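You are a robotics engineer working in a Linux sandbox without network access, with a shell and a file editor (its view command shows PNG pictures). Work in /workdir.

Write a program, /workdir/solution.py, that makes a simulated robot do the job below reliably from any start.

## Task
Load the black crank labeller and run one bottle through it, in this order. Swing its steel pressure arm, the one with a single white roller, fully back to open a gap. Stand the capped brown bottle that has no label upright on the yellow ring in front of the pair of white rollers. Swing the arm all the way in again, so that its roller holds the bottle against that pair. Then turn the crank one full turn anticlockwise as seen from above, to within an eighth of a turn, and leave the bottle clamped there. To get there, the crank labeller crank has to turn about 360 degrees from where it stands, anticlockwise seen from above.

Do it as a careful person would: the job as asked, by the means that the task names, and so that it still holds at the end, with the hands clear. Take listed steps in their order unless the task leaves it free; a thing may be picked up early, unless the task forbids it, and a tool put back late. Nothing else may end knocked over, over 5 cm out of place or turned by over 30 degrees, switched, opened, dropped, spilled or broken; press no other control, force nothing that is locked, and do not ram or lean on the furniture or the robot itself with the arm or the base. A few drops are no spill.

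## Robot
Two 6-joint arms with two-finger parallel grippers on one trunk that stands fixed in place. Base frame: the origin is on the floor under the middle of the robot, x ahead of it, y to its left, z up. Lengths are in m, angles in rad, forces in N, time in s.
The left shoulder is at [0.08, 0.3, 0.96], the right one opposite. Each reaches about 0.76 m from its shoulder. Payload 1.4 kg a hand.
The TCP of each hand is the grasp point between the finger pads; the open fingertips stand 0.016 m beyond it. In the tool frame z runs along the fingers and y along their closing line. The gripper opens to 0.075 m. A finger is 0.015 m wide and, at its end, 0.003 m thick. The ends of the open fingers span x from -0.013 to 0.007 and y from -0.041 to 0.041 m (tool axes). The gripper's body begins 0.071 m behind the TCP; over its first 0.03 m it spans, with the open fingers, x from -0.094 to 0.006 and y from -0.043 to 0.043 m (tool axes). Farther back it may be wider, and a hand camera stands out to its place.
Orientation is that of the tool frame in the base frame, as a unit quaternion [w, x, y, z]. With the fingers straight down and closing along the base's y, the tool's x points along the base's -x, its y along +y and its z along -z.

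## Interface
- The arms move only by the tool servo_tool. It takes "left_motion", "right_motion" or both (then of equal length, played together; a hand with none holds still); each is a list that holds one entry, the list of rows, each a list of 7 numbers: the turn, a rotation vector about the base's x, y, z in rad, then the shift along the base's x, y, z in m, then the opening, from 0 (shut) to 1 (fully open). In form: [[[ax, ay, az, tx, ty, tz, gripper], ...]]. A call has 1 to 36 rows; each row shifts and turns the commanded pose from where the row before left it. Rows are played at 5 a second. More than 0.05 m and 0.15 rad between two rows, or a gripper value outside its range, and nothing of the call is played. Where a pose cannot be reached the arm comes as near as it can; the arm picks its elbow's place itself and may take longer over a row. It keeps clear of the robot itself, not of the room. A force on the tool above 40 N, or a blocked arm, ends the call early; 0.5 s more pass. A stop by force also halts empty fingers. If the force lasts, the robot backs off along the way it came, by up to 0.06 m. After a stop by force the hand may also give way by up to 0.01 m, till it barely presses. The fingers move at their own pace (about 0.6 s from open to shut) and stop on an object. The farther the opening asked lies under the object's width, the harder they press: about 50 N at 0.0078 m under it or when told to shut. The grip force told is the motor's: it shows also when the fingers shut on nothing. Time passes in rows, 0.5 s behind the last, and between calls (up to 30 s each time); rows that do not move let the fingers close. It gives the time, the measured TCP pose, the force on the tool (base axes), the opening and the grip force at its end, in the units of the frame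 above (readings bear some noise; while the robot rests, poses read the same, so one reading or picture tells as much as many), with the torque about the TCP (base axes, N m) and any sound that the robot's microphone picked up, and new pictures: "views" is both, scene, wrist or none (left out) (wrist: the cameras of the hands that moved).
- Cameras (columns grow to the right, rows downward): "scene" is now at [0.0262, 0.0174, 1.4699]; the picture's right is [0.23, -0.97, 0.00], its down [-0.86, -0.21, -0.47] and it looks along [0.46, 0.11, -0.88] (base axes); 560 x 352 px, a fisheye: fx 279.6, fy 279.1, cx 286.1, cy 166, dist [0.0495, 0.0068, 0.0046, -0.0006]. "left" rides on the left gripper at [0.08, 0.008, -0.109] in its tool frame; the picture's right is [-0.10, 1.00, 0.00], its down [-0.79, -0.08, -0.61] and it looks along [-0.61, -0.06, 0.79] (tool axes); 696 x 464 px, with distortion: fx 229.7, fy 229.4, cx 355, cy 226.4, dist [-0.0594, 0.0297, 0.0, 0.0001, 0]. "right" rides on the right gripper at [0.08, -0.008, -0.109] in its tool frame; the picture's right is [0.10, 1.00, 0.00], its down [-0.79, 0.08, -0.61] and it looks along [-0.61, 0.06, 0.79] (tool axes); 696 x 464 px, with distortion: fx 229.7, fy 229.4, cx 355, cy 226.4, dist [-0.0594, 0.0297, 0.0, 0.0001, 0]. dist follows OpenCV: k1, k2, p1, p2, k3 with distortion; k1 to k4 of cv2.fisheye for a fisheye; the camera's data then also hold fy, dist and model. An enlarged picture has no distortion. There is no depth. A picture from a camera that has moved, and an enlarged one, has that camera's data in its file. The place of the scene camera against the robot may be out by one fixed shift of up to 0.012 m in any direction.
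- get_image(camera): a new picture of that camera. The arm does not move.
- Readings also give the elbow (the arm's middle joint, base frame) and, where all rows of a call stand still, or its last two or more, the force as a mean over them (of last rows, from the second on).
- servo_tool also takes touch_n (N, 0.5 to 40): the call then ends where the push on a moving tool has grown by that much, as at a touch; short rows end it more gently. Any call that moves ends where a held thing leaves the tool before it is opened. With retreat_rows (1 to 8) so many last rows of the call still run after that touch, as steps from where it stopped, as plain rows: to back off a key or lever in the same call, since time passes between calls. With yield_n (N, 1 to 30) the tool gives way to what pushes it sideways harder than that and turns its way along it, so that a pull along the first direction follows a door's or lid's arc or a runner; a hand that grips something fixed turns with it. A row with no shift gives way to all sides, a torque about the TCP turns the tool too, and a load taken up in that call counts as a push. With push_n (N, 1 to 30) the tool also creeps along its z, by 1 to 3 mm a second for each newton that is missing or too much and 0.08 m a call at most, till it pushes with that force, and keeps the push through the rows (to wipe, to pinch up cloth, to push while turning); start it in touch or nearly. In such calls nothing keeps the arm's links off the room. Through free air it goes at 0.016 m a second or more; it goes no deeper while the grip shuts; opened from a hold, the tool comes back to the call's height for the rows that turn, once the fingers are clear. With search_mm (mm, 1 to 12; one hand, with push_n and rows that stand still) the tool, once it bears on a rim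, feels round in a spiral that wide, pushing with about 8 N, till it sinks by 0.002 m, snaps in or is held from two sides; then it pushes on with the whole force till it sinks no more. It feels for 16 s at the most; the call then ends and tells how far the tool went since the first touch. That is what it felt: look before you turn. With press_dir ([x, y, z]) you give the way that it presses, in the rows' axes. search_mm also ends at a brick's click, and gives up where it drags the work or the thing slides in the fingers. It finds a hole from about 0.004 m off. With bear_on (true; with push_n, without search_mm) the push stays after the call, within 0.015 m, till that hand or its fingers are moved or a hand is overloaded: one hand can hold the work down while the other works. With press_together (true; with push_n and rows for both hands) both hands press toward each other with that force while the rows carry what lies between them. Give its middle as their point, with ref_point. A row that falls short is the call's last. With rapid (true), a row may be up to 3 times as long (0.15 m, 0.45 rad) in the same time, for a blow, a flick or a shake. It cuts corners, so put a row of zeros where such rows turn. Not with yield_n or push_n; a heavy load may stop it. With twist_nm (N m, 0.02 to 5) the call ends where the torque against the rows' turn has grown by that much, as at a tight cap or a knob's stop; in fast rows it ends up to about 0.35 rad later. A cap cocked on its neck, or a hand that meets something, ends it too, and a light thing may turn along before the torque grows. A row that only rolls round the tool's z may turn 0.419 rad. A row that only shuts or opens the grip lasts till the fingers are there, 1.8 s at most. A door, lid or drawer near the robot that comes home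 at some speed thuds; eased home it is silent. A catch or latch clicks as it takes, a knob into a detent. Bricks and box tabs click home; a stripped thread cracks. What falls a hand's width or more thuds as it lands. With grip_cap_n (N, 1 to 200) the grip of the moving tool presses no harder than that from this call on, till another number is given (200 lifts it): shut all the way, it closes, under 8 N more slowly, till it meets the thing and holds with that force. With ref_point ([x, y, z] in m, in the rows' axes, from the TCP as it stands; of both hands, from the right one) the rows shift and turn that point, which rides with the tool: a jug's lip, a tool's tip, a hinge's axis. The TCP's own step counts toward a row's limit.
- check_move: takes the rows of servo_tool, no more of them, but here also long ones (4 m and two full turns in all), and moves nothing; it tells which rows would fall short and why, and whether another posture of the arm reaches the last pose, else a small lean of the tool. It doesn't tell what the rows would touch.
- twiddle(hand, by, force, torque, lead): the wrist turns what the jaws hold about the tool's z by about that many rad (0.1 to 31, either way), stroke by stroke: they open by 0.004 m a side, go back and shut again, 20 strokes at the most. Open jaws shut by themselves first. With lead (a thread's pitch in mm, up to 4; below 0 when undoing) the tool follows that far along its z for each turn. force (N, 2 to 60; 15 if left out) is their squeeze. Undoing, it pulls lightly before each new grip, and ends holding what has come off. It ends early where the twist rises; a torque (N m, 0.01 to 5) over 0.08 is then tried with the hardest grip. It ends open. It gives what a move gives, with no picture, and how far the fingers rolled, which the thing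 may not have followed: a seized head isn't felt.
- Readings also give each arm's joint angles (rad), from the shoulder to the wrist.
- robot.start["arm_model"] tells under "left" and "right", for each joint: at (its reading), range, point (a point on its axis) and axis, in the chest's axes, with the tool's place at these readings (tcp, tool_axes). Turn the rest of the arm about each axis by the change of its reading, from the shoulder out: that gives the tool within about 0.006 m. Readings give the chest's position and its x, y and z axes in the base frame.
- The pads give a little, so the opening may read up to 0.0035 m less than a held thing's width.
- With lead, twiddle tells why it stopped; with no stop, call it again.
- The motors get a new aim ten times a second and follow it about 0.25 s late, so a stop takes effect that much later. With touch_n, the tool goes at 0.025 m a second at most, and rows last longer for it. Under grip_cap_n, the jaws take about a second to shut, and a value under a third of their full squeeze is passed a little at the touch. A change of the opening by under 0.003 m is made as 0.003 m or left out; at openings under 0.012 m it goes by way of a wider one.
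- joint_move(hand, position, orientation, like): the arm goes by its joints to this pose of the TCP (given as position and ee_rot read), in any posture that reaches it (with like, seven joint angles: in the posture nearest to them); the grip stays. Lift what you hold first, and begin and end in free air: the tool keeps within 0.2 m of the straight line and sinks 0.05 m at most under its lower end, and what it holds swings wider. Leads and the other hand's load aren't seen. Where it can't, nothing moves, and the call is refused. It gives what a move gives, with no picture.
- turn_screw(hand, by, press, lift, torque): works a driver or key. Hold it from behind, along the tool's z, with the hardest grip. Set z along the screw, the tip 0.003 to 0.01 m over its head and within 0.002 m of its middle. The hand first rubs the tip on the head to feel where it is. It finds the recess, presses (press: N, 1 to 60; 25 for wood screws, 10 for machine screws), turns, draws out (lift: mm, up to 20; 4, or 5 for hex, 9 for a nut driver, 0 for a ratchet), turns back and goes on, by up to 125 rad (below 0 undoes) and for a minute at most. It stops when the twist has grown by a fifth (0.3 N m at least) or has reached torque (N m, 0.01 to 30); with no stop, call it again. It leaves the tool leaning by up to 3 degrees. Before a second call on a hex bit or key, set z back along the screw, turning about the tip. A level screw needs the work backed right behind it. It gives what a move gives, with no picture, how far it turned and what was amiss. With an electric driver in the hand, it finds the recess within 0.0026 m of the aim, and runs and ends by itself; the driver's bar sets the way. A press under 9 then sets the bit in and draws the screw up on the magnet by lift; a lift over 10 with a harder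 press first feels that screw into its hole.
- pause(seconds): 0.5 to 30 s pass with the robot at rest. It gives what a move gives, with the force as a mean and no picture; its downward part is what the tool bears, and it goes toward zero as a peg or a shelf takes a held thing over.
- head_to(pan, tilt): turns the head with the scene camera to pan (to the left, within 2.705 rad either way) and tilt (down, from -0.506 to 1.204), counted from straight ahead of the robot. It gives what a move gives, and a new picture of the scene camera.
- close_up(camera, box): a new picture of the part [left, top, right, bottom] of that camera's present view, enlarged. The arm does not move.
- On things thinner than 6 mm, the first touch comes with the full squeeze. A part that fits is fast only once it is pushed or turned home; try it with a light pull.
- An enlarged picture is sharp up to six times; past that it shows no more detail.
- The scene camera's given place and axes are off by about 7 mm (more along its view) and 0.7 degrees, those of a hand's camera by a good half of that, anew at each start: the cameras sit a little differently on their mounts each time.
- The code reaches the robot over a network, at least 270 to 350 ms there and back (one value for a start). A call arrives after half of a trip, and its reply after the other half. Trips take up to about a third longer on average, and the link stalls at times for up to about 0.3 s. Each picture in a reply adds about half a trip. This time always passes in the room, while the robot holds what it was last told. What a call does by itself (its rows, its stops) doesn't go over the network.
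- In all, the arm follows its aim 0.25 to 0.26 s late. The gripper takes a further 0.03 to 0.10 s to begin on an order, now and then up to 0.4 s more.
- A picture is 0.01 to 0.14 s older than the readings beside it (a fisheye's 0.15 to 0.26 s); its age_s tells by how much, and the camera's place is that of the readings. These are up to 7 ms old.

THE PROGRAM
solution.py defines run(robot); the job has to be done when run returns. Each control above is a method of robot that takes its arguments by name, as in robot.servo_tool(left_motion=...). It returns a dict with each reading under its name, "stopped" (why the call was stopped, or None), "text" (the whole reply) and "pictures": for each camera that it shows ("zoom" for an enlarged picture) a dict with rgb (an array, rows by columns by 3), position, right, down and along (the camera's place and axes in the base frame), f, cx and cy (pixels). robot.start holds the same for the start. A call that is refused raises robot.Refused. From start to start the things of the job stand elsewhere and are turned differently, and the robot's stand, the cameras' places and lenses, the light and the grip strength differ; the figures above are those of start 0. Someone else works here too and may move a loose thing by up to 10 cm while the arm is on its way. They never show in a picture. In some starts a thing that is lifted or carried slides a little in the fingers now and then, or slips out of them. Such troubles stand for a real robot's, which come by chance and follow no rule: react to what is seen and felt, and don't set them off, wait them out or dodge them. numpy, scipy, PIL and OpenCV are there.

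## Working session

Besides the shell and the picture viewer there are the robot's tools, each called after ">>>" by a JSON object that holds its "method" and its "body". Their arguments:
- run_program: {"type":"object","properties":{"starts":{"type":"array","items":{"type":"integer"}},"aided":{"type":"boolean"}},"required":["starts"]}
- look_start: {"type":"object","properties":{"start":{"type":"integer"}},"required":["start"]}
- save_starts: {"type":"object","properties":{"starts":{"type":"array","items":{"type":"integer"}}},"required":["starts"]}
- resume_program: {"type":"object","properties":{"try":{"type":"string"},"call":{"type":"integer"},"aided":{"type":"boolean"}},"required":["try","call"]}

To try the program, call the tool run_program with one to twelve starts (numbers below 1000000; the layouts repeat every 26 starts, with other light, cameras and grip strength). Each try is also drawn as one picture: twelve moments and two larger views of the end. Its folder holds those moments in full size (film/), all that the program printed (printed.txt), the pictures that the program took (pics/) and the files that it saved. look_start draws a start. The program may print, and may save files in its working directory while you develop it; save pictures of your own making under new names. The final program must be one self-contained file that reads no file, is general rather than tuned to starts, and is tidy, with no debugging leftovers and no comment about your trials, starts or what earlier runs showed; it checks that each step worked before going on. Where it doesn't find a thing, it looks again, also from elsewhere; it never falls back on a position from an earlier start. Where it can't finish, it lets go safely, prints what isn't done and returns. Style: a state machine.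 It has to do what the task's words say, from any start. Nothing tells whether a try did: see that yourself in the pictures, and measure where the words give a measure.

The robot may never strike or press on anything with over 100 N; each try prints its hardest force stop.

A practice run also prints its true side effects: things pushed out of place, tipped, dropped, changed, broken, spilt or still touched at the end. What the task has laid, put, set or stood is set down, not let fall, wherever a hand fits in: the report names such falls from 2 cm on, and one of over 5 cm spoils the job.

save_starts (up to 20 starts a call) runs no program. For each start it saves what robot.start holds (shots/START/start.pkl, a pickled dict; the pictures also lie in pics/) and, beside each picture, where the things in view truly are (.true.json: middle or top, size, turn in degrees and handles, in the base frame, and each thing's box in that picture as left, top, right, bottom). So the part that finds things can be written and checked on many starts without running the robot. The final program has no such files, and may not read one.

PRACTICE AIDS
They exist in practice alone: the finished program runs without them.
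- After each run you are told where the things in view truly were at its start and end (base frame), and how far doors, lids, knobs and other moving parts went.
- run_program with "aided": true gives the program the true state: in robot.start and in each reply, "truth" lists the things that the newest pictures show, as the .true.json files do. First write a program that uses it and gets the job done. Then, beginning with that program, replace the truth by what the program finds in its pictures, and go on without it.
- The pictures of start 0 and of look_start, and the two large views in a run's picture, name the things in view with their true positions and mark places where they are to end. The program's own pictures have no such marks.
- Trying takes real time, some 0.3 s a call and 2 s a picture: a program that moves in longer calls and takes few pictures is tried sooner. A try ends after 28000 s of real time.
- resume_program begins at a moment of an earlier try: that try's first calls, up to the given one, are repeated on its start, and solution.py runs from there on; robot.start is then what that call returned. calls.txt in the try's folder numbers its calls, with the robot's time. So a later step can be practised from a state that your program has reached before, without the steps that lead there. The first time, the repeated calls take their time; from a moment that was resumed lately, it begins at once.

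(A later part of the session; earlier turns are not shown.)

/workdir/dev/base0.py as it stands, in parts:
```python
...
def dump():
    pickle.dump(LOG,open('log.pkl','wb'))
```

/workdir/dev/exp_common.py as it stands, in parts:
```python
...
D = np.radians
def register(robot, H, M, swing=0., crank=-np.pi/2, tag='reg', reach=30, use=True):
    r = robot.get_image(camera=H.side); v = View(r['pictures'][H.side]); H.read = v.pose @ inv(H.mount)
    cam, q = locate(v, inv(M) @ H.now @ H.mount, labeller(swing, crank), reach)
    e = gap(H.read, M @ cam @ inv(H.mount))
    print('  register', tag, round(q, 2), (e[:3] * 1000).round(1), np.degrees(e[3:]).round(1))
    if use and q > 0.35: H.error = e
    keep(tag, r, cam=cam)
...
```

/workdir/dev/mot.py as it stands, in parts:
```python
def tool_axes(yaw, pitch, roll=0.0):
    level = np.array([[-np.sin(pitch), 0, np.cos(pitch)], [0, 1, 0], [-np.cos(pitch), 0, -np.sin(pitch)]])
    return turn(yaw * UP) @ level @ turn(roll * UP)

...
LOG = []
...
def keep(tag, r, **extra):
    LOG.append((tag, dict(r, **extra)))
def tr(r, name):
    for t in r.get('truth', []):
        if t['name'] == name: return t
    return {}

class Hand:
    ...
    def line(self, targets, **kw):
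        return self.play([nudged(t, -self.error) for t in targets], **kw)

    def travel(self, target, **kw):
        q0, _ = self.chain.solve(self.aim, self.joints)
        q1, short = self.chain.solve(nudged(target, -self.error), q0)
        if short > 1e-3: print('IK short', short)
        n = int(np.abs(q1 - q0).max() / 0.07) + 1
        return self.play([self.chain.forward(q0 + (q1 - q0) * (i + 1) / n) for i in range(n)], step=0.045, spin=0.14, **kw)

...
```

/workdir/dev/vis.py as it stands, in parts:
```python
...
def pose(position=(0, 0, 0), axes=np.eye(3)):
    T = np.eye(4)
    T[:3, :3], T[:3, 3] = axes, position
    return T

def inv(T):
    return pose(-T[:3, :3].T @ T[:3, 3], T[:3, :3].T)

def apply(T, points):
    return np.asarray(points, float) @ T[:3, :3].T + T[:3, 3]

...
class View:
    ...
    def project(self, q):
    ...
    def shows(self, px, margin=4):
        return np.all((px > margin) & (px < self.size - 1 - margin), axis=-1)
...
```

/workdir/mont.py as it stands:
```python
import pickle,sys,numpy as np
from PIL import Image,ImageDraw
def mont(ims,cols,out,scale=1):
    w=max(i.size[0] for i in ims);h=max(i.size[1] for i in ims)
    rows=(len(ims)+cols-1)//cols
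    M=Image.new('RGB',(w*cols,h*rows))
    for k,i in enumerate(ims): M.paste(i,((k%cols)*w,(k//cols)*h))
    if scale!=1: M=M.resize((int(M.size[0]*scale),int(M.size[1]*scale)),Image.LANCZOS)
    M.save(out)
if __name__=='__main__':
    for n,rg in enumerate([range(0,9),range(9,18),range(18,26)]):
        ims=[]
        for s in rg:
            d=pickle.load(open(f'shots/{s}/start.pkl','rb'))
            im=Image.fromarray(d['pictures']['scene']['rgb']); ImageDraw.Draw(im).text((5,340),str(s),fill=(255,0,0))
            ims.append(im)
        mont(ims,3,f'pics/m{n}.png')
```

```bash
cd /workdir; cat dev/model.py; cat dev/mot.py
```

```text
def labeller(swing=0.0, crank=-np.pi / 2):
    at = lambda x, y: pose([x, y, 0])
    arm, lever, fixed = pose([-.05, -.085, 0], turn(swing * UP)), pose([.04, -.165, 0], turn(crank * UP)), pose()
    return [Cylinder(at(.028, .02), .012, .002, .055, BRIGHT), Cylinder(at(.028, -.02), .012, .002, .055, BRIGHT),
            Cylinder(arm @ at(.028, .085), .011, .0245, .0555, BRIGHT, count=6),
            Cylinder(at(.155, .05), .0523, .015, .0627, BRIGHT, 't', 10),
            Cylinder(at(.155, .05), .0653, .0107, .0127, BRIGHT, 'b', 14), Ring(pose([0, 0, .0005]), .0208, .0024),
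            Cylinder(arm @ at(0, .16), .009, .025, .0916, DARK, 't'), Cylinder(lever @ at(.055, 0), .0116, .14, .1855, DARK, 't'),
            Block(fixed, [-.0195, -.2095, -.01], [.1005, -.1205, .1003], .009, DARK),
            Block(fixed, [-.0202, -.2053, .0331], [-.0197, -.1283, .0573], 0, BRIGHT, floor=True),
            Block(fixed, [-.0695, -.2195, -.03], [.2297, .1395, 0], .005, DARK, count=12),
            Cylinder(arm, .007, 0, .0318, BRIGHT, 't', 4), Block(arm, [-.007, .01, .014], [.007, .15, .0233], .001, BRIGHT, floor=True)]

def locate(v, cam0, pts, reach=36):
    best = None
    for roll in np.radians([-4, 0, 4]):
        for fwd in (-.012, 0, .012):
            c = cam0 @ pose([0, 0, fwd], turn([0, 0, roll])); e = Edges(v, pts, c)
            s, sc = best_shift(v, e, reach)
            if best is None or sc > best[0]: best = (sc, c @ pose([0, 0, 0], turn([s[1] / v.focal[0], -s[0] / v.focal[0], 0])))
    c = best[1]
    x, q = fit(v, lambda x: (pts, nudged(c, x)), np.zeros(6), [.015] * 3 + [.06] * 3, (8, 6, 6, 4, 4, 3, 2, 2))
    return nudged(c, x), q

def tool_axes(yaw, pitch, roll=0.0):
    level = np.array([[-np.sin(pitch), 0, np.cos(pitch)], [0, 1, 0], [-np.cos(pitch), 0, -np.sin(pitch)]])
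    return turn(yaw * UP) @ level @ turn(roll * UP)

def gap(a, b):
    return np.concatenate([b[:3, 3] - a[:3, 3], turn_vector(b[:3, :3] @ a[:3, :3].T)])

from scipy.optimize import least_squares
class Chain:
    def __init__(self, model, chest):
        self.used = [i for i, axis in enumerate(model["axis"]) if np.linalg.norm(axis) > 0.5]
        self.rest = np.array(model["at"])[self.used]
        self.low, self.high = np.array(model["range"], float)[self.used].T
        self.points = apply(chest, np.array(model["point"])[self.used])
        self.axes = unit(np.array(model["axis"])[self.used]) @ chest[:3, :3].T
        u, _, vt = np.linalg.svd(np.array(model["tool_axes"]).T)
        self.tool = chest @ pose(model["tcp"], u @ vt)
        self.low[2] = 0.3

    def forward(self, q):
        T = np.eye(4)
        for point, axis, angle in zip(self.points, self.axes, q - self.rest):
            R = turn(axis * angle)
            T = T @ pose(point - R @ point, R)
        return T @ self.tool

    def jacobian(self, q):
        T = self.forward(q)
        return np.array([gap(T, self.forward(q + d)) for d in 1e-5 * np.eye(len(q))]).T / 1e-5

    def solve(self, target, guess=None):
        guess = np.clip(self.rest if guess is None else guess, self.low + 1e-3, self.high - 1e-3)
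        found = least_squares(lambda q: gap(self.forward(q), target) * [1, 1, 1, 0.2, 0.2, 0.2], guess,
                              bounds=(self.low, self.high), max_nfev=40)
        return found.x, float(np.linalg.norm(found.fun))

LOG = []
STEPS = []
def keep(tag, r, **extra):
    LOG.append((tag, dict(r, **extra)))
def tr(r, name):
    for t in r.get('truth', []):
        if t['name'] == name: return t
    return {}

class Hand:
    def __init__(self, robot, side):
        self.robot, self.side = robot, side
        start = robot.start
        self.chain = Chain(start["arm_model"][side], pose(start["chest position"], np.array(start["chest axes"]).T))
        self.note(start)
        self.aim, self.grip = self.read.copy(), 1.0
        self.error = np.zeros(6)
        self.mount = inv(self.read) @ View(start["pictures"][side]).pose

    def note(self, reply):
        w, x, y, z = reply[self.side + "_ee_rot"]
        self.read = pose(reply[self.side + "_position"], Rotation.from_quat([x, y, z, w]).as_matrix())
        self.joints = np.array(reply[self.side + "_joint angles"])[self.chain.used]
        self.force = np.array(reply[self.side + "_contact_force"])
        self.width = reply[self.side + "_width"]
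        self.reply = reply

    @property
    def now(self):
        return nudged(self.read, self.error)

    def play(self, aims, step=0.03, spin=0.1, rest=0, **options):
        rows = []
        for aim in aims:
            d = gap(self.aim, aim)
            n = int(max(np.linalg.norm(d[:3]) / step, np.linalg.norm(d[3:]) / spin)) + 1
            rows += [[float(v) for v in (*(d[3:] / n), *(d[:3] / n), self.grip)]] * n
            self.aim = aim
        rows += [[0.0] * 6 + [self.grip]] * rest
        for i in range(0, len(rows), 36):
            r = self.robot.servo_tool(**{self.side + "_motion": [rows[i:i + 36]]}, **options)
            self.note(r)
            if r['stopped'] or 'out of reach' in r['text']:
                self.aim = self.read.copy(); break
        STEPS.append((self.side, self.aim.copy(), {k: v for k, v in r.items() if k not in ('pictures', 'text')}))
        e = gap(self.aim, self.read)
        print(self.side[0], 't', r['time_s'], 'at', self.now[:3, 3].round(4), 'lag', (e[:3] * 1000).round(1), np.degrees(e[3:]).round(1), 'F', self.force, 'M', r[self.side + '_moment'], 'w', self.width, r[self.side + '_finger_force'], r['stopped'] or '')
        for l in r['text'].split('\n'):
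            if (': [' not in l or 'reach' in l) and not l.startswith(('stops so', 'time_s', 'left_', 'right_')): print('   >>', l[:300])
        return r

    def line(self, targets, **kw):
        return self.play([nudged(t, -self.error) for t in targets], **kw)

    def travel(self, target, **kw):
        q0, _ = self.chain.solve(self.aim, self.joints)
        q1, short = self.chain.solve(nudged(target, -self.error), q0)
        if short > 1e-3: print('IK short', short)
        n = int(np.abs(q1 - q0).max() / 0.07) + 1
        return self.play([self.chain.forward(q0 + (q1 - q0) * (i + 1) / n) for i in range(n)], step=0.045, spin=0.14, **kw)

    def settle(self, target, tol=0.0015, tries=3):
        for _ in range(tries):
            d = gap(self.now, target)
            if np.linalg.norm(d[:3]) < tol: break
            self.play([nudged(self.aim, d * [1, 1, 1, 0, 0, 0] * 0.8)])

    def jaws(self, grip, **kw):
        self.grip = grip
        return self.play([], rest=2, **kw)

    def leaning(self, target, force):
        q, short = self.chain.solve(nudged(target, -self.error), self.joints)
        if short > 1e-3: print('IK short', short)
        q = q + self.chain.jacobian(q)[:3].T @ force / STIFFNESS
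        return self.chain.forward(np.clip(q, self.chain.low, self.chain.high))
STIFFNESS = np.array([90., 80, 80, 12, 12, 10])
```

```bash
cd /workdir; cat dev/exp_common.py; cat dev/e2.py; cat dev/e4.py; cat dev/show.py
```

```text
import pickle
np.set_printoptions(precision=4, suppress=True, linewidth=200)
D = np.radians
def register(robot, H, M, swing=0., crank=-np.pi/2, tag='reg', reach=30, use=True):
    r = robot.get_image(camera=H.side); v = View(r['pictures'][H.side]); H.read = v.pose @ inv(H.mount)
    cam, q = locate(v, inv(M) @ H.now @ H.mount, labeller(swing, crank), reach)
    e = gap(H.read, M @ cam @ inv(H.mount))
    print('  register', tag, round(q, 2), (e[:3] * 1000).round(1), np.degrees(e[3:]).round(1))
    if use and q > 0.35: H.error = e
    keep(tag, r, cam=cam)
def snap(robot, tag, cam='scene', box=None):
    r = robot.close_up(camera=cam, box=box) if box else robot.get_image(camera=cam)
    keep(tag, r)
    print('  snap', tag, 'arm', tr(r, 'crank labeller pressure arm').get('now'), 'crank', tr(r, 'crank labeller crank').get('now'), 'bottle', tr(r, 'unlabelled full bottle').get('centre'), tr(r, 'unlabelled full bottle').get('tilt'))
    return r
def handle_pose(M, swing, back=0., up=0.):
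    A = M @ pose([-.05, -.085, 0], turn(swing * UP))
    T = A @ pose([0, .16, .072 + up], tool_axes(D(-30), D(55)))
    return T @ pose([0, 0, -back])
def run(robot):
    try: go(robot)
    finally: pickle.dump(LOG, open('log.pkl', 'wb'))
def go(robot):
    L = Hand(robot, 'left'); R = Hand(robot, 'right')
    r = robot.head_to(pan=0.1, tilt=0.8); keep('head', r)
    M = pose(tr(r, 'labeller cradle')['top'])
    L.travel(M @ pose([-.15, .09, .19], tool_axes(D(-20), D(55))), rest=1)
    register(robot, L, M)
    L.line([handle_pose(M, 0, .05)], rest=1); register(robot, L, M)
    L.line([handle_pose(M, 0)], step=.02); L.settle(handle_pose(M, 0)); register(robot, L, M)
    L.jaws(0.0); register(robot, L, M, tag='gripped', use=False)
    for a in (10, 20, 30, 40, 50, 54):
        L.line([handle_pose(M, D(x)) for x in np.linspace(a - (10 if a < 54 else 4), a, 5)[1:]], rest=2); snap(robot, 'swing', 'left')
    L.line([handle_pose(M, D(50))], rest=2); snap(robot, 'swing', 'left')
    L.jaws(1.0); snap(robot, 'open', 'left')
    L.line([handle_pose(M, D(50), .03), handle_pose(M, D(50), .03, .06)]); register(robot, L, M, D(50), tag='after')
    r = snap(robot, 'opened', box=[180, 80, 440, 300])
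    b = np.array(tr(r, 'unlabelled full bottle')['centre']); b[2] = M[2, 3] - .03
    yaw = np.arctan2(b[1] - .3, b[0] - .06)
    cap = lambda p, yaw, back=0, up=0: pose(p + [0, 0, .087 + up], tool_axes(yaw, D(42))) @ pose([0, 0, -back])
    L.travel(cap(b, yaw, .05, .07), rest=1); register(robot, L, M, D(50), tag='pre')
    L.line([cap(b, yaw, .045)], rest=1); L.settle(cap(b, yaw, .045)); register(robot, L, M, D(50), tag='pre2')
    r = snap(robot, 'pre2z', 'left', [250, 60, 460, 270])
    b[:2] = tr(r, 'unlabelled full bottle')['centre'][:2]
    L.line([cap(b, yaw)], step=.015); L.settle(cap(b, yaw)); register(robot, L, M, D(50), tag='at', use=False)
    snap(robot, 'atz', 'left', [250, 60, 460, 270])
    L.jaws(0.0, grip_cap_n=40); L.jaws(0.0); snap(robot, 'held', 'left')
    L.line([cap(b, yaw, 0, .03)], step=.01); snap(robot, 'lifted', 'left')
    o = M[:3, 3]
    L.line([cap(b, yaw, 0, .08), cap(o + [-.05, -.085, 0], D(-35), 0, .05), cap(o + [-.008, 0, 0], D(-28), 0, .05)], rest=1); register(robot, L, M, D(50), tag='over')
    snap(robot, 'overs', box=[200, 100, 340, 220])
    T = cap(o + [-.002, 0, 0], D(-28), 0, .012)
    L.line([T], step=.01); L.settle(T); register(robot, L, M, D(50), tag='low')
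    L.line([cap(o + [-.002, 0, 0], D(-28), 0, -.012)], step=.004, touch_n=5); register(robot, L, M, D(50), tag='touch', use=False)
    L.play([], rest=3)
    L.aim = L.read.copy()
    L.jaws(0.6); snap(robot, 'released', 'left'); L.jaws(1.0)
    L.line([cap(o, D(-28), .05)], step=.015, rest=1); register(robot, L, M, D(50), tag='left it')
    snap(robot, 'stood', box=[200, 100, 340, 220])
    L.line([cap(o, D(-28), .05, .05), handle_pose(M, D(50), .03, .06), handle_pose(M, D(50), .03), handle_pose(M, D(50))]); L.settle(handle_pose(M, D(50)))
    register(robot, L, M, D(50), tag='h2')
    L.jaws(0.0, grip_cap_n=200)
    last = 50
    for a in (30, 15, 10, 7, 4, 1, -2):
        L.line([handle_pose(M, D(x)) for x in np.linspace(last, a, 6)[1:]], rest=2); snap(robot, 'close', 'left'); last = a
    L.line([handle_pose(M, D(5))], rest=2); snap(robot, 'relax', 'left')
    L.jaws(1.0); snap(robot, 'open', 'left')
    L.line([handle_pose(M, D(6), .05), M @ pose([-.2, .12, .19], tool_axes(D(-20), D(55)))]); register(robot, L, M, D(6), tag='after')
    snap(robot, 'clamped', box=[200, 100, 340, 220])
def run(robot):
    try: go(robot)
    finally:
        pickle.dump(LOG, open('log.pkl', 'wb')); pickle.dump(STEPS, open('steps.pkl', 'wb'))
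def crank_pose(M, phi, yaw, pitch, back=0., up=0.):
    p = np.array([.04 + .055 * np.cos(D(phi)), -.165 + .055 * np.sin(D(phi)), .168 + up])
    return M @ pose(p, tool_axes(D(yaw), D(pitch))) @ pose([0, 0, -back])
def paddle_pose(M, phi, yaw, side=0., back=0., pitch=8):
    p = np.array([.04 + .055 * np.cos(D(phi)), -.165 + .055 * np.sin(D(phi)), .165])
    return M @ pose(p, tool_axes(D(yaw), D(pitch), D(90))) @ pose([-.0186 - side, 0, -back])
def cr(r): return tr(r, 'crank labeller crank').get('now')
def stroke(robot, R, M, path, phi, end, paddle=False):
    for k in range(20):
        grid = np.arange(phi - 20, phi + 60, 1.)
        if paddle:
            T = inv(M) @ R.now
            cost = [abs((np.array([.04 + .055 * np.cos(D(a)), -.165 + .055 * np.sin(D(a)), T[2, 3]]) - T[:3, 3]) @ T[:3, 0] - .0186) for a in grid]
        else: cost = [np.linalg.norm((path(a)[:3, 3] - R.now[:3, 3])[:2]) for a in grid]
        phi = grid[int(np.argmin(cost))]
        t = lambda a: np.array([-np.sin(D(a)), np.cos(D(a)), 0])
        F = max(-R.force @ t(phi), 0)
        print('    phi', phi, 'true', (cr(R.reply) or 0) - 90, 'F', round(F, 1))
        if phi > end - 3: break
        nxt = min(phi + 18, end + 3)
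        R.play([R.leaning(path(a), F * t(a)) for a in np.linspace(phi, nxt, 4)[1:]], rest=2, views='wrist' if k % 3 == 0 else 'none')
        if R.reply['pictures']: keep('st', R.reply)
    R.line([path(phi)], step=.015)
    return phi
def go(robot):
    robot.start = S0
    R = Hand(robot, 'right')
    M = pose([.62, .16, .93])
    R.travel(M @ pose([-.27, -.46, .22], tool_axes(D(10), D(55))))
    R.travel(M @ pose([-.10, -.27, .21], tool_axes(D(20), D(30))), rest=1)
    register(robot, R, M, D(2.6))
    R.grip = .75
    R.line([crank_pose(M, -90, 5, 14, .04)], rest=1); register(robot, R, M, D(2.6))
    R.line([crank_pose(M, -90, 5, 14)], step=.015, rest=1)
    R.jaws(0.)
    phi = stroke(robot, R, M, lambda x: crank_pose(M, x, 5 + (x + 90) * .5, 14 - (x + 90) * .09), -90, -25)
    R.jaws(.75); r = snap(robot, 'c', 'right'); phi = cr(r) - 90
    R.line([crank_pose(M, phi, 37, 8, .06)], step=.02); R.grip = 0.
    R.travel(paddle_pose(M, phi, 5, .02, .06), rest=1); register(robot, R, M, D(2.6), D(phi), tag='pad', use=False)
    R.line([paddle_pose(M, phi, 5, .02, .004), paddle_pose(M, phi, 5, 0, .004)], step=.02, rest=2)
    path = lambda x: paddle_pose(M, x, 5 + (x + 25) * .39, 0, .004 - (x + 25) * .0001)
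    phi = stroke(robot, R, M, path, phi, 72, True)
    snap(robot, 'pg', box=[260, 80, 420, 240])
    R.line([path(phi) @ pose([-.015, 0, 0]), path(phi) @ pose([-.015, 0, -.07])], step=.02); r = snap(robot, 'p', 'right'); phi = cr(r) - 90
    R.grip = .75
    for end, y0, y1, p0, p1 in ((135, 26, 26, 10, 18), (200, -2, 55, 18, 22), (270, -2, 45, 20, 14)):
        f0 = phi
        path = lambda x, back=0: crank_pose(M, x, y0 + (x - f0) / (end - f0) * (y1 - y0), p0 + (x - f0) / (end - f0) * (p1 - p0), back)
        R.travel(path(phi, .04), rest=1); register(robot, R, M, D(2.6), D(phi), tag='g2', use=False)
        R.line([path(phi)], step=.015, rest=1)
        R.jaws(0.); snap(robot, 'gg', box=[260, 80, 420, 240])
        phi = stroke(robot, R, M, path, phi, end)
        snap(robot, 'gg', box=[260, 80, 420, 240])
        R.jaws(.75); r = snap(robot, 'g', 'right'); R.line([path(phi, .04)]); phi = cr(r) - 90
    R.line([path(phi, .1)]); snap(robot, 'end', box=[200, 80, 400, 240])
import pickle,sys
sys.path.insert(0,'/workdir')
from mont import mont
from PIL import Image,ImageDraw
run,cols,scale=sys.argv[1],int(sys.argv[2]),float(sys.argv[3]);tags=sys.argv[4:]
import glob
L=pickle.load(open(glob.glob(f'/workdir/runs/{run}*/log.pkl')[0],'rb'));ims=[]
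for i,(t,r) in enumerate(L):
    if t in tags or str(i) in tags:
        for c,p in r['pictures'].items():
            im=Image.fromarray(p['rgb'])
            if im.size[0]==696: im=im.rotate(180)
            ImageDraw.Draw(im).text((4,4),f'{i} {t}',fill=(255,0,0));ims.append(im)
mont(ims,cols,'/workdir/pics/z.png',scale)
```

View /workdir/start0/pics/000_scene.png

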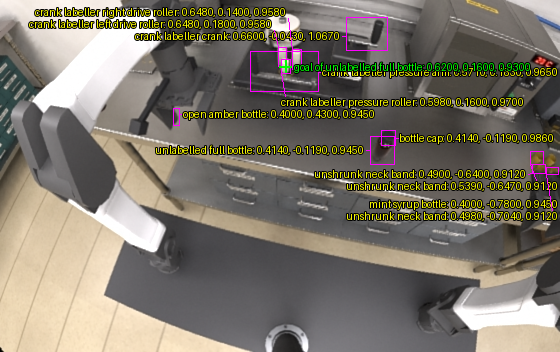

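```bash
cd /workdir; cat mont.py; ls shots/0 shots/0/pics; python3 -c "
import pickle
s=pickle.load(open('shots/0/start.pkl','rb'))
print(s.keys())
for k,v in s['pictures'].items(): print(k,{a:(b if a!='rgb' else b.shape) for a,b in v.items()})
print(s['arm_model']['left'])
print(s['text'][:1500])
"; cat shots/0/pics/*scene.true.json | head -c 3000; cat runs/008_start0/printed.txt | head -150
```

```text
import pickle,sys,numpy as np
from PIL import Image,ImageDraw
def mont(ims,cols,out,scale=1):
    w=max(i.size[0] for i in ims);h=max(i.size[1] for i in ims)
    rows=(len(ims)+cols-1)//cols
    M=Image.new('RGB',(w*cols,h*rows))
    for k,i in enumerate(ims): M.paste(i,((k%cols)*w,(k//cols)*h))
    if scale!=1: M=M.resize((int(M.size[0]*scale),int(M.size[1]*scale)),Image.LANCZOS)
    M.save(out)
if __name__=='__main__':
    for n,rg in enumerate([range(0,9),range(9,18),range(18,26)]):
        ims=[]
        for s in rg:
            d=pickle.load(open(f'shots/{s}/start.pkl','rb'))
            im=Image.fromarray(d['pictures']['scene']['rgb']); ImageDraw.Draw(im).text((5,340),str(s),fill=(255,0,0))
            ims.append(im)
        mont(ims,3,f'pics/m{n}.png')
shots/0:
pics
start.pkl

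shots/0/pics:
000_left.json
000_left.png
000_left.true.json
000_right.json
000_right.png
000_right.true.json
000_scene.json
000_scene.png
000_scene.true.json
dict_keys(['stopped', 'text', 'time_s', 'left_position', 'left_ee_rot', 'left_contact_force', 'left_moment', 'left_width', 'left_finger_force', 'left_joint angles', 'left_elbow', 'right_position', 'right_ee_rot', 'right_contact_force', 'right_moment', 'right_width', 'right_finger_force', 'right_joint angles', 'right_elbow', 'chest position', 'chest axes', 'head pan, tilt', 'pictures', 'arm_model'])
scene {'position': array([0.0262, 0.0174, 1.4699]), 'right': array([ 0.2347, -0.9721,  0.    ]), 'down': array([-0.8556, -0.2066, -0.4747]), 'along': array([ 0.4614,  0.1114, -0.8801]), 'f': 279.6, 'cx': 286.1, 'cy': 166.0, 'fy': 279.1, 'dist': array([ 0.0495,  0.0068,  0.0046, -0.0006]), 'model': 'fisheye', 'age_s': 0.198, 'rgb': (352, 560, 3)}
right {'position': array([ 0.1571, -0.4685,  1.1428]), 'right': array([-0.0922,  0.9958,  0.    ]), 'down': array([0.783 , 0.0725, 0.6177]), 'along': array([ 0.6151,  0.057 , -0.7864]), 'f': 229.7, 'cx': 355.0, 'cy': 226.4, 'fy': 229.4, 'dist': array([-0.0594,  0.0297,  0.    ,  0.0001,  0.    ]), 'model': 'radial', 'age_s': 0.019, 'rgb': (464, 696, 3)}
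left {'position': array([0.225 , 0.3074, 1.142 ]), 'right': array([ 0.1033,  0.9946, -0.0086]), 'down': array([ 0.7863, -0.0764,  0.613 ]), 'along': array([ 0.6091, -0.0701, -0.79  ]), 'f': 229.7, 'cx': 355.0, 'cy': 226.4, 'fy': 229.4, 'dist': array([-0.0594,  0.0297,  0.    ,  0.0001,  0.    ]), 'model': 'radial', 'age_s': 0.024, 'rgb': (464, 696, 3)}
{'at': [0.00105, 0.08465, 0.0, 1.52594, 1.53135, 1.56347, -0.00419], 'range': [[-2.58309, 3.01942], [-1.53589, 2.05949], [0.0, 0.0], [0.03491, 3.05433], [-1.53589, 1.53589], [0.03491, 3.10669], [-2.05949, 2.05949]], 'point': [[0.06, 0.3, -0.0409], [0.08, 0.3, 0.0], [0.08, 0.3, 0.0], [0.1023, 0.2999, 0.2631], [0.3495, 0.2997, 0.3133], [0.389, 0.2996, 0.2393], [0.3495, 0.2994, 0.204]], 'axis': [[0.0, 0.0, -1.0], [0.0011, 1.0, 0.0], [0.0, 0.0, 0.0], [0.0011, 1.0, 0.0], [0.0011, 1.0, 0.0], [1.0, -0.0011, -0.0004], [0.0004, 0.0074, 1.0]], 'slides': [False, False, False, False, False, False, False], 'tcp': [0.3054, 0.2987, 0.073], 'tool_axes': [[-1.0, 0.0052, 0.0003], [0.0052, 1.0, -0.0074], [-0.0004, -0.0074, -1.0]]}
time_s: 0.0
left_position: [0.3051, 0.2987, 1.0331]
left_ee_rot: [0.0, 0.003, 1.0, -0.004]
left_contact_force: [0.1, -0.7, 0.8]
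left_moment: [-0.01, 0.04, 0.0]
left_width: 0.075
left_finger_force: 0.1
left_joint angles: [0.002, 0.084, 0.0, 1.525, 1.531, 1.564, -0.003]
left_elbow: [0.1019, 0.3, 1.223]
right_position: [0.238, -0.461, 1.0344]
right_ee_rot: [0.004, 0.003, 1.0, 0.001]
right_contact_force: [-0.5, -0.6, 0.0]
right_moment: [0.04, -0.01, 0.01]
right_width: 0.075
right_finger_force: 0.1
right_joint angles: [-0.632, 0.024, 0.0, 1.585, 1.531, 1.566, -0.627]
right_elbow: [0.081, -0.315, 1.2239]
chest position: [-0.0, 0.0001, 0.9601]
chest axes: [[1.0, 0.0, 0.0], [0.0, 1.0, 0.0], [0.0, 0.0, 1.0]]
head pan, tilt: [0.237, 1.077]
{"time_s": 0.0, "things": [{"name": "crank labeller pressure arm", "centre": [0.571, 0.183, 0.965], "handles": [[0.57, 0.235, 0.987]], "moves": "turns", "axis": [0.0, 0.0, -1.0], "pivot": [0.57, 0.075, 0.931], "now": 50.0, "shut_open": [0.0, 50.0], "box": [250, 51, 318, 91]}, {"name": "unlabelled full bottle", "centre": [0.414, -0.119, 0.945], "size": [0.039, 0.039, 0.091], "yaw": 46.0, "tilt": 0, "foot_top_z": [0.9, 0.991], "box": [370, 136, 394, 164]}, {"name": "labeller cradle", "top": [0.62, 0.16, 0.93], "size": [0.044, 0.044], "yaw": -90.0}, {"name": "crank labeller crank", "centre": [0.66, -0.043, 1.067], "handles": [[0.66, -0.06, 1.091]], "moves": "turns", "axis": [0.0, 0.0, 1.0], "pivot": [0.66, -0.005, 1.031], "now": 0.0, "shut_open": [0.0, 360.0], "box": [346, 17, 387, 50]}, {"name": "open amber bottle", "centre": [0.4, 0.43, 0.945], "size": [0.039, 0.039, 0.091], "yaw": 0.0, "tilt": 0, "foot_top_z": [0.9, 0.991], "box": [173, 108, 179, 125]}, {"name": "bottle cap", "centre": [0.4, -0.7, 0.986], "size": [0.028, 0.028, 0.016], "yaw": 0.0, "tilt": 0, "foot_top_z": [0.978, 0.994]}, {"name": "ginger syrup bottle", "centre": [0.4, -0.7, 0.945], "size": [0.039, 0.039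, 0.091], "yaw": 0.0, "tilt": 0, "foot_top_z": [0.9, 0.991]}, {"name": "crank labeller pressure roller", "centre": [0.598, 0.16, 0.97], "moves": "turns", "axis": [0.0, 0.0, 1.0], "pivot": [0.598, 0.16, 0.931], "now": -0.0, "shut_open": [0.0, 360.0], "box": [281, 59, 290, 73]}, {"name": "unshrunk neck band", "centre": [0.49, -0.64, 0.912], "size": [0.031, 0.031, 0.024], "yaw": 0.0, "tilt": 0, "foot_top_z": [0.9, 0.924], "box": [532, 164, 545, 173]}, {"name": "bottle cap", "centre": [0.4, -0.78, 0.986], "size": [0.028, 0.028, 0.016], "yaw": 0.0, "tilt": 0, "foot_top_z": [0.978, 0.994]}, {"name": "mint syrup bottle", "centre": [0.4, -0.78, 0.945], "size": [0.039, 0.039, 0.091], "yaw": 0.0, "tilt": 0, "foot_top_z": [0.9, 0.991], "box": [579, 201, 593, 210]}, {"name": "crank labeller left drive roller", "centre": [0.648, 0.18, 0.958], "moves": "turns", "axis": [0.0, 0.0, 1.0], "pivot": [0.648, 0.18, 0.95], "now": 0.0, "shut_open": [0.0, 360.0], "box": [278, 47, 286, 66]}, {"name": "unshrunk neck band", "centre": [0.539, -0.647, 0.912], "size": [0.031, 0.031, 0.024], "yaw": 0.0, "tilt": 0, "foot_top_z": [0.9, 0.924], "box": [530, 151, 543, 164]}, {"name": "unshrunk neck band", "centre": [0.498, -0.704, 0.912], "size": [0.031, 0.031, 0.024], "yaw": 0.0, "tilt": 0, "foot_top_z": [0.9, 0.924], "box": [546, 167, 558, 174]}, {"name": "crank labeller right drive roller", "centre": [0.648, 0.14, 0.958], "moves": "turns", "axis": [0.0, 0.0, 1.0], "pivot": [0.648, 0.14, 0.95], "now": 0.0, "shut_open": [0.0, 360.0], "box": [292, 49, 301, 69]}, {"name": "bottle cap", "centre": [0.414, -0.119, 0.986], "size": [0.028, 0.028, 0.016], "yaw": 46.0, "tilt": 0, "foot_top_z": [0.978, 0.994], "box": [381, 130, 395, 145]}]}l t 4.4 at [0.4671 0.2518 1.1197] lag [-2.9  1.8 -0.3] [0.1 0.3 0.5] F [-3.7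  0.  -3. ] w 0.075 0.1 
  register reg 0.54 [-4.5  6.   5.1] [-0.5 -1.8  2.5]
l t 7.5 at [0.5428 0.2467 1.0439] lag [-2.3 -2.6  0.9] [0.2 0.1 0.1] F [-5.6  0.2 -2.6] w 0.075 0.0 
  register reg 0.46 [-3.3  4.2  4.1] [-0.2 -1.6  2.2]
l t 10.3 at [0.5706 0.2372 1.007 ] lag [0.6 2.2 5. ] [ 0.  -0.3  0.1] F [9.1 0.5 4.4] w 0.075 0.0 
l t 11.3 at [0.5705 0.2354 0.9975] lag [ 0.9  2.2 -0.4] [-0.   0.1  0.1] F [6.2 0.3 3.1] w 0.075 0.1 
l t 12.4 at [0.5698 0.2345 0.9975] lag [ 0.6  1.6 -4. ] [-0.1  0.3  0.1] F [-1.   0.6 -1.3] w 0.075 0.1 
l t 13.4 at [0.5703 0.2347 1.0048] lag [ 0.9  1.4 -0.3] [-0.2 -0.2  0.1] F [-4.7  1.1 -2.3] w 0.075 0.1 
  register reg 0.34 [-2.8  5.9  3.6] [-0.4 -1.6  2.5]
l t 16.3 at [0.5713 0.2366 1.0045] lag [ 1.9  3.3 -0.6] [ 0.3 -0.3  0.3] F [-5.5  0.1  0.6] w 0.0195 50.1 
  register gripped 0.37 [-2.7  6.5  3.7] [-0.3 -1.6  2.5]
l t 19.5 at [0.5663 0.2372 1.004 ] lag [24.1  4.6  2. ] [ 0.7 -4.7 -1.5] F [11.4  1.6  1. ] w 0.0195 50.0 
  snap swing arm 48.5 crank 0.0 bottle [0.414, -0.119, 0.945] 0
l t 22.0 at [0.537  0.2344 1.0034] lag [21.7  9.1  1.4] [ 1.6 -4.1  1.4] F [7.7 0.9 0.3] w 0.0195 49.9 
  snap swing arm 38.0 crank 0.0 bottle [0.414, -0.119, 0.945] 0
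l t 24.6 at [0.5053 0.2251 1.0035] lag [15.3 11.5  1.5] [ 1.5 -2.7  2.5] F [5.3 1.3 0.6] w 0.0195 50.2 
  snap swing arm 26.1 crank 0.0 bottle [0.414, -0.119, 0.945] 0
l t 27.1 at [0.4783 0.211  1.0035] lag [11.1 13.4  1.5] [ 1.9 -2.   3. ] F [5.8 1.7 2. ] w 0.0195 49.8 
  snap swing arm 15.1 crank 0.0 bottle [0.414, -0.119, 0.945] 0
l t 29.6 at [0.4484 0.1853 1.0038] lag [0.9 7.5 1.8] [1.  0.  0.1] F [0.3 3.1 0.5] w 0.0195 50.0 
   >> heard: click
  snap swing arm -0.0 crank 0.0 bottle [0.414, -0.119, 0.945] 0
l t 32.2 at [0.4471 0.1842 1.0039] lag [ 6.5 15.2  1.9] [ 2.6 -1.  -0.2] F [ 0.7  7.3 -1. ] w 0.0195 49.7 
  snap swing arm -0.0 crank 0.0 bottle [0.414, -0.119, 0.945] 0
l t 34.1 at [0.4488 0.1861 1.0038] lag [1.3 8.3 1.8] [ 2.2 -0.5  2.5] F [ 0.2 -1.4  1.3] w 0.0195 50.4 
  snap swing arm 0.5 crank 0.0 bottle [0.414, -0.119, 0.945] 0
l t 36.3 at [0.4483 0.1794 1.0024] lag [0.8 1.6 0.4] [ 0.5 -0.1  0.5] F [ 2.4 -1.4  1.1] w 0.075 0.0 
  snap open arm 0.0 crank 0.0 bottle [0.414, -0.119, 0.945] 0
l t 38.6 at [0.4302 0.1714 1.0857] lag [-1.1 -0.6 -0.8] [-0.3 -0.1 -0.1] F [-7.2  3.5 -5.5] w 0.075 0.0 
  register after 0.56 [-6.6 -0.2  4.8] [-0.9 -2.7  2.3]
  snap opened arm 0.0 crank 0.0 bottle [0.414, -0.119, 0.945] 0
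l t 43.4 at [ 0.3891 -0.0861  1.0925] lag [-0.9  4.5  2. ] [0.1 0.3 0.8] F [-3.2  4.2 -2.4] w 0.075 0.1 
  register pre 0.61 [-3.  -0.1  2.1] [-1.1 -1.1  2.6]
l t 45.8 at [ 0.3946 -0.0939  1.0135] lag [ 2.1 -0.5 -3.6] [0.2 0.7 0.5] F [ 4.4 -4.2  2.2] w 0.075 0.1 
l t 46.8 at [ 0.3933 -0.0946  1.0142] lag [ 2.6 -1.6 -5.8] [0.3 0.7 0.3] F [ 2.3 -2.4  0.3] w 0.075 0.0 
l t 47.9 at [ 0.3929 -0.0942  1.0164] lag [ 2.8 -2.1 -6. ] [0.2 0.7 0.4] F [-1.4  1.7 -2.7] w 0.075 0.1 
  register pre2 0.75 [-3.3  0.1  0.9] [-1.1 -1.1  2.7]
  snap pre2z arm 0.0 crank 0.0 bottle [0.414, -0.119, 0.945] 0
l t 50.9 at [ 0.4118 -0.1173  0.9891] lag [-2.2  1.7  2.1] [0.1 0.5 0.3] F [-6.9  8.7 -2.4] w 0.075 0.0 
l t 51.9 at [ 0.4136 -0.1193  0.9875] lag [-2.1  1.   2.2] [0.  0.4 0.3] F [-4.5  3.8 -3.1] w 0.075 0.0 
  register at 0.75 [-2.5  0.5 -0.4] [-1.3 -1.6  2.5]
  snap atz arm 0.0 crank 0.0 bottle [0.414, -0.119, 0.945] 0
l t 55.6 at [ 0.4158 -0.1197  0.9887] lag [0.1 0.6 3.4] [-0.1  0.2  0.2] F [-1.1  1.6  0.3] w 0.027 37.2 
l t 56.8 at [ 0.4158 -0.1197  0.9887] lag [0.1 0.6 3.4] [-0.1  0.2  0.2] F [-0.4  2.2  0.1] w 0.027 37.0 
  snap held arm 0.0 crank 0.0 bottle [0.412, -0.121, 0.946] 2
l t 59.0 at [ 0.4118 -0.1148  1.0089] lag [-2.2  4.2 -8.1] [1.1 1.2 0.2] F [-7.4  8.2 -6.5] w 0.027 37.2 
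  snap lifted arm 0.0 crank 0.0 bottle [0.407, -0.115, 0.967] 2
l t 63.5 at [0.6064 0.1616 1.064 ] lag [-5.6  1.6 -3. ] [0.5 1.3 0.3] F [-7.1  1.7 -3. ] w 0.027 37.1 
  register over 0.47 [-5.1  3.2  3.6] [-0.8 -1.3  2.2]
  snap overs arm 0.0 crank 0.0 bottle [0.602, 0.162, 1.023] 2
l t 67.0 at [0.6171 0.1605 1.0206] lag [-0.9  0.5 -8.4] [ 0.7  1.4 -0.1] F [ 7.8 -0.9  2.5] w 0.027 37.0 
l t 68.1 at [0.6144 0.1605 1.0277] lag [-4.3  0.8 -8.1] [ 0.7  1.8 -0.3] F [-7.8  0.7 -4.2] w 0.027 37.3 
l t 69.1 at [0.617  0.1607 1.0334] lag [-4.5  1.4 -3.4] [ 0.6  1.3 -0. ] F [ 4.8 -2.   2. ] w 0.027 36.6 
l t 70.2 at [0.6172 0.1603 1.0293] lag [-5.1  1.5 -4. ] [0.7 1.5 0. ] F [ 3.3 -1.2  1.8] w 0.027 37.1 
  register low 0.39 [-4.2  4.2  3.6] [-0.8 -1.3  2.3]
l t 72.6 at [0.6137 0.1618 1.0212] lag [-4.3  1.8 16.2] [ 1.1  3.2 -0.1] F [-4.1 -0.1 -3.6] w 0.027 37.2 stopped in row 2 (left hand): the force on the tool changed by as much as was asked; the commanded pose now lies on the row's line, as far along as the tool got
   >> stopped in row 2 (left hand): the force on the tool changed by as much as was asked; the commanded pose now lies on the row's line, as far along as the tool got
  register touch 0.37 [-4.4  4.7  3.6] [-0.8 -1.3  2.4]
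l t 75.2 at [0.6138 0.1618 1.0212] lag [-4.2  1.8 16.2] [ 1.1  3.2 -0.1] F [-3.9  0.9 -3.7] w 0.027 37.0 
l t 77.1 at [0.6132 0.1622 1.0209] lag [-0.6  0.4 -0.3] [0.1 0.1 0.2] F [-1.6 -0.4 -1.1] w 0.045 0.0 
  snap released arm 0.0 crank 0.0 bottle [0.608, 0.162, 0.975] 0
l t 79.0 at [0.6133 0.1622 1.0217] lag [-0.5  0.4  0.5] [0.1 0.1 0.1] F [-4.7  0.5 -1.8] w 0.075 0.0 
l t 80.7 at [0.5926 0.1752 1.0532] lag [ 5.4 -2.2  2.8] [-0.2 -1.   0.3] F [ 4.9 -0.7  2.7] w 0.075 0.1 
  register left it 0.37 [-4.6  2.9  3.9] [-1.  -1.4  2.2]
  snap stood arm 0.0 crank 0.0 bottle [0.608, 0.162, 0.975] 0
l t 86.4 at [0.4518 0.1766 1.0172] lag [ 4.4 -1.3 15.2] [ 0.7 -2.2  0. ] F [-1.2 -1.1  1.5] w 0.075 0.1 
l t 87.4 at [0.4489 0.1779 0.9978] lag [ 4.9 -1.   8. ] [ 1.1 -1.2  0.1] F [ 3.5 -2.4  2.4] w 0.075 0.1 
l t 88.5 at [0.4486 0.1777 0.9979] lag [ 5.8 -1.2  4.7] [ 1.2 -1.1 -0. ] F [ 1.3 -1.3  0. ] w 0.075 0.1 
l t 89.5 at [0.4463 0.1785 0.998 ] lag [ 4.4 -0.5  1.5] [ 1.5 -0.7 -0. ] F [ 0.6  0.  -2.7] w 0.075 0.0 
  register h2 0.39 [-6.3 -1.5  4.6] [-0.9 -2.6  2. ]
l t 92.2 at [0.442  0.179  0.9993] lag [1.8 4.4 2.1] [ 2.5 -0.3  0.4] F [-1.9  1.3  1.1] w 0.0195 49.7 
l t 94.4 at [0.4658 0.2003 0.9995] lag [-24.2 -13.2  -2.5] [-1.   4.4 -2.5] F [-8.8 -1.8  0.1] w 0.0195 49.8 
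  snap close arm 9.9 crank 0.0 bottle [0.608, 0.162, 0.975] 0
l t 97.2 at [0.5082 0.2237 0.9995] lag [-20.4  -5.8  -2.5] [ 0.6  3.5 -2.6] F [-8.2  0.6  0. ] w 0.0195 49.3 
  snap close arm 27.6 crank 0.0 bottle [0.608, 0.162, 0.975] 0
l t 99.9 at [0.5246 0.2288 0.9998] lag [-17.6  -3.7  -2.2] [ 0.7  3.1 -2.4] F [-9.7  0.6 -1.7] w 0.0195 50.2 
  snap close arm 33.8 crank 0.0 bottle [0.608, 0.162, 0.975] 0
l t 102.6 at [0.5347 0.2312 0.9999] lag [-15.8  -2.6  -2.1] [ 0.7  3.  -1.9] F [-7.8  0.9 -0.4] w 0.0195 50.6 
  snap close arm 37.6 crank 0.0 bottle [0.609, 0.161, 0.975] 0
l t 105.4 at [0.5605 0.2338 1.0002] lag [ 1.7 -0.8 -1.8] [ 0.6 -0.6 -1.5] F [-5.5  0.1 -1.9] w 0.0195 49.9 
  snap close arm 47.3 crank 0.0 bottle [0.624, 0.16, 0.975] 0
l t 108.1 at [0.5615 0.2342 1.0004] lag [-5.7 -0.7 -1.6] [0.7 1.4 0.9] F [-8.6 -1.3 -2.5] w 0.0195 50.0 
  snap close arm 47.4 crank 0.0 bottle [0.624, 0.16, 0.975] 0
l t 110.8 at [0.5621 0.2339 1.0004] lag [-13.5  -1.   -1.6] [0.7 3.1 1.9] F [-9.  -1.4  0. ] w 0.0195 50.1 
  snap close arm 47.4 crank 0.0 bottle [0.624, 0.16, 0.975] 0
l t 113.0 at [0.5604 0.2325 1.    ] lag [ 4.4 -1.9 -2. ] [-0.4 -0.3 -2.5] F [7.8 0.7 1.4] w 0.0195 50.1 
  snap relax arm 47.3 crank 0.0 bottle [0.624, 0.16, 0.975] 0
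l t 115.5 at [0.5606 0.2335 0.9998] lag [ 4.6 -0.9 -2.2] [-0.6 -0.3 -2.6] F [6.2 0.1 1.9] w 0.075 0.0 
  snap open arm 47.4 crank 0.0 bottle [0.624, 0.16, 0.975] 0
l t 118.3 at [0.4265 0.2781 1.1253] lag [ 6.5 -1.9  5.3] [-0.3 -1.6 -0.2] F [-0.2  0.  -1.4] w 0.075 0.0 
  register after 0.45 [-8.9  1.9 -1.4] [-0.7 -2.9  2.9]
  snap clamped arm 47.4 crank 0.0 bottle [0.624, 0.16, 0.975] 0
```

```bash
cd /workdir; python3 - <<'E'
import pickle,glob
for run in ['005','006','007','008','009','010']:
    f=glob.glob(f'runs/{run}*/log.pkl')
    if not f: continue
    L=pickle.load(open(f[0],'rb'))
    print(run,[(i,t,list(r['pictures'])[0][0] if r['pictures'] else '') for i,(t,r) in enumerate(L)])
E
python3 -c "
import pickle,numpy as np
for s in (0,1,2,3):
    d=pickle.load(open(f'/workdir/shots/{s}/start.pkl','rb'))
    for c in ('left','right','scene'):
        p=d['pictures'][c]; print(s,c,p['f'],p['cx'],p['cy'],p['dist'],p['rgb'].shape)
"
```

```text
005 [(0, 'start', 's'), (1, 'head', 's'), (2, 'z', 'z'), (3, 'L', 'l'), (4, 'L', 's'), (5, 'L', 's'), (6, 'L', 's'), (7, 'L', 's'), (8, 'R', 's'), (9, 'R', 's'), (10, 'R', 's'), (11, 'z', 'z')]
006 [(0, 'start', 's'), (1, 'head', 's'), (2, 'z', 'z'), (3, 'L', 'l'), (4, 'L', 's'), (5, 'zL', 'z'), (6, 'L', 's'), (7, 'zL', 'z'), (8, 'L', 's'), (9, 'zL', 'z'), (10, 'L', 's'), (11, 'zL', 'z'), (12, 'R', 's'), (13, 'R', 's'), (14, 'R', 's'), (15, 'z', 'z')]
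007 [(0, 'head', 's')]
008 [(0, 'head', 's'), (1, 'reg', 'l'), (2, 'reg', 'l'), (3, 'reg', 'l'), (4, 'gripped', 'l'), (5, 'swing', 'l'), (6, 'swing', 'l'), (7, 'swing', 'l'), (8, 'swing', 'l'), (9, 'swing', 'l'), (10, 'swing', 'l'), (11, 'swing', 'l'), (12, 'open', 'l'), (13, 'after', 'l'), (14, 'opened', 'z'), (15, 'pre', 'l'), (16, 'pre2', 'l'), (17, 'pre2z', 'z'), (18, 'at', 'l'), (19, 'atz', 'z'), (20, 'held', 'l'), (21, 'lifted', 'l'), (22, 'over', 'l'), (23, 'overs', 'z'), (24, 'low', 'l'), (25, 'touch', 'l'), (26, 'released', 'l'), (27, 'left it', 'l'), (28, 'stood', 'z'), (29, 'h2', 'l'), (30, 'close', 'l'), (31, 'close', 'l'), (32, 'close', 'l'), (33, 'close', 'l'), (34, 'close', 'l'), (35, 'close', 'l'), (36, 'close', 'l'), (37, 'relax', 'l'), (38, 'open', 'l'), (39, 'after', 'l'), (40, 'clamped', 'z')]
009 [(0, 'reg', 'r'), (1, 'reg', 'r'), (2, 'reg', 'r'), (3, 'cg', 'z'), (4, 'c', 'r'), (5, 'c', 'r'), (6, 'c', 'r'), (7, 'c', 'r'), (8, 'cg', 'z'), (9, 'c', 'r'), (10, 'pad', 'r'), (11, 'pad', 'r'), (12, 'p', 'r'), (13, 'p', 'r'), (14, 'p', 'r'), (15, 'pg', 'z'), (16, 'p', 'r'), (17, 'p', 'r'), (18, 'p', 'r'), (19, 'pg', 'z'), (20, 'p', 'r'), (21, 'g2', 'r'), (22, 'g2', 'r'), (23, 'g', 'r'), (24, 'g', 'r'), (25, 'g', 'r'), (26, 'g', 'r'), (27, 'g', 'r'), (28, 'g', 'r'), (29, 'g', 'r'), (30, 'end', 'z')]
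010 [(0, 'reg', 'r'), (1, 'reg', 'r'), (2, 'st', 'r'), (3, 'st', 'r'), (4, 'c', 'r'), (5, 'pad', 'r'), (6, 'st', 'r'), (7, 'st', 'r'), (8, 'st', 'r'), (9, 'st', 'r'), (10, 'st', 'r'), (11, 'st', 'r'), (12, 'pg', 'z'), (13, 'p', 'r'), (14, 'g2', 'r'), (15, 'gg', 'z'), (16, 'st', 'r'), (17, 'st', 'r'), (18, 'gg', 'z'), (19, 'g', 'r'), (20, 'g2', 'r'), (21, 'gg', 'z'), (22, 'st', 'r'), (23, 'gg', 'z'), (24, 'g', 'r'), (25, 'g2', 'r'), (26, 'gg', 'z'), (27, 'st', 'r'), (28, 'st', 'r'), (29, 'gg', 'z'), (30, 'g', 'r'), (31, 'end', 'z')]
0 left 229.7 355.0 226.4 [-0.0594  0.0297  0.      0.0001  0.    ] (464, 696, 3)
0 right 229.7 355.0 226.4 [-0.0594  0.0297  0.      0.0001  0.    ] (464, 696, 3)
0 scene 279.6 286.1 166.0 [ 0.0495  0.0068  0.0046 -0.0006] (352, 560, 3)
1 left 229.7 355.0 226.4 [-0.0594  0.0297  0.      0.0001  0.    ] (464, 696, 3)
1 right 229.7 355.0 226.4 [-0.0594  0.0297  0.      0.0001  0.    ] (464, 696, 3)
1 scene 279.6 286.1 166.0 [ 0.0495  0.0068  0.0046 -0.0006] (352, 560, 3)
2 left 229.7 355.0 226.4 [-0.0594  0.0297  0.      0.0001  0.    ] (464, 696, 3)
2 right 229.7 355.0 226.4 [-0.0594  0.0297  0.      0.0001  0.    ] (464, 696, 3)
2 scene 279.6 286.1 166.0 [ 0.0495  0.0068  0.0046 -0.0006] (352, 560, 3)
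3 left 229.7 355.0 226.4 [-0.0594  0.0297  0.      0.0001  0.    ] (464, 696, 3)
3 right 229.7 355.0 226.4 [-0.0594  0.0297  0.      0.0001  0.    ] (464, 696, 3)
3 scene 279.6 286.1 166.0 [ 0.0495  0.0068  0.0046 -0.0006] (352, 560, 3)
```

```bash
cd /workdir/dev; cat > e6.py <<'E'
def run(robot):
    try: go(robot)
    finally: pickle.dump(LOG, open('log.pkl', 'wb'))
def zoom_on(robot, v, p, half, tag):
    c = v.project(apply(inv(v.pose), p))
    c = np.clip(c, half, v.size - half)
    keep(tag, robot.close_up(camera='scene', box=[int(c[0] - half), int(c[1] - half), int(c[0] + half), int(c[1] + half)]))
def go(robot):
    keep('start', robot.start)
    L = Hand(robot, 'left'); R = Hand(robot, 'right')
    r = robot.head_to(pan=0.0, tilt=0.8); keep('head', r)
    M = pose(tr(r, 'labeller cradle')['top']); v = View(r['pictures']['scene'])
    zoom_on(robot, v, apply(M, [.02, -.04, .05]), 85, 'zlab')
    b = np.array(tr(r, 'unlabelled full bottle')['centre'])
    for t in r['truth']:
        if t['name'].endswith('bottle') and 'centre' in t and v.shows(v.project(apply(inv(v.pose), t['centre'])), 10) and 'mint' not in t['name']:
            zoom_on(robot, v, t['centre'], 45, 'z ' + t['name'])
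    L.travel(M @ pose([-.17, .11, .21], tool_axes(D(-20), D(5))), rest=1, views='wrist'); keep('fwd', L.reply)
    L.travel(M @ pose([-.15, .09, .19], tool_axes(D(-20), D(55))), rest=1)
    register(robot, L, M, tag='look')
    b[2] = M[2, 3] - .03
    yaw = np.arctan2(b[1] - .3, b[0] - .06)
    cap = lambda p, yaw, back=0, up=0: pose(p + [0, 0, .087 + up], tool_axes(yaw, D(40))) @ pose([0, 0, -back])
    L.travel(cap(b, yaw, .08, .07), rest=1); register(robot, L, M, tag='hover')
    L.line([cap(b, yaw, .045)], rest=2); register(robot, L, M, tag='pre')
    L.line([cap(b, yaw, .08, .07)]); L.travel(M @ pose([-.27, .2, .2], tool_axes(D(0), D(55))))
    R.travel(M @ pose([-.27, -.46, .22], tool_axes(D(10), D(55))))
    R.travel(M @ pose([-.12, -.29, .21], tool_axes(D(20), D(30))), rest=1); register(robot, R, M, tag='rlook')
    R.line([M @ pose([-.03, -.24, .17], tool_axes(D(12), D(3)))], rest=1); register(robot, R, M, tag='rfwd')
E
cat vis.py mot.py model.py exp_common.py e6.py > ../solution.py
```

```text
(no output)
```

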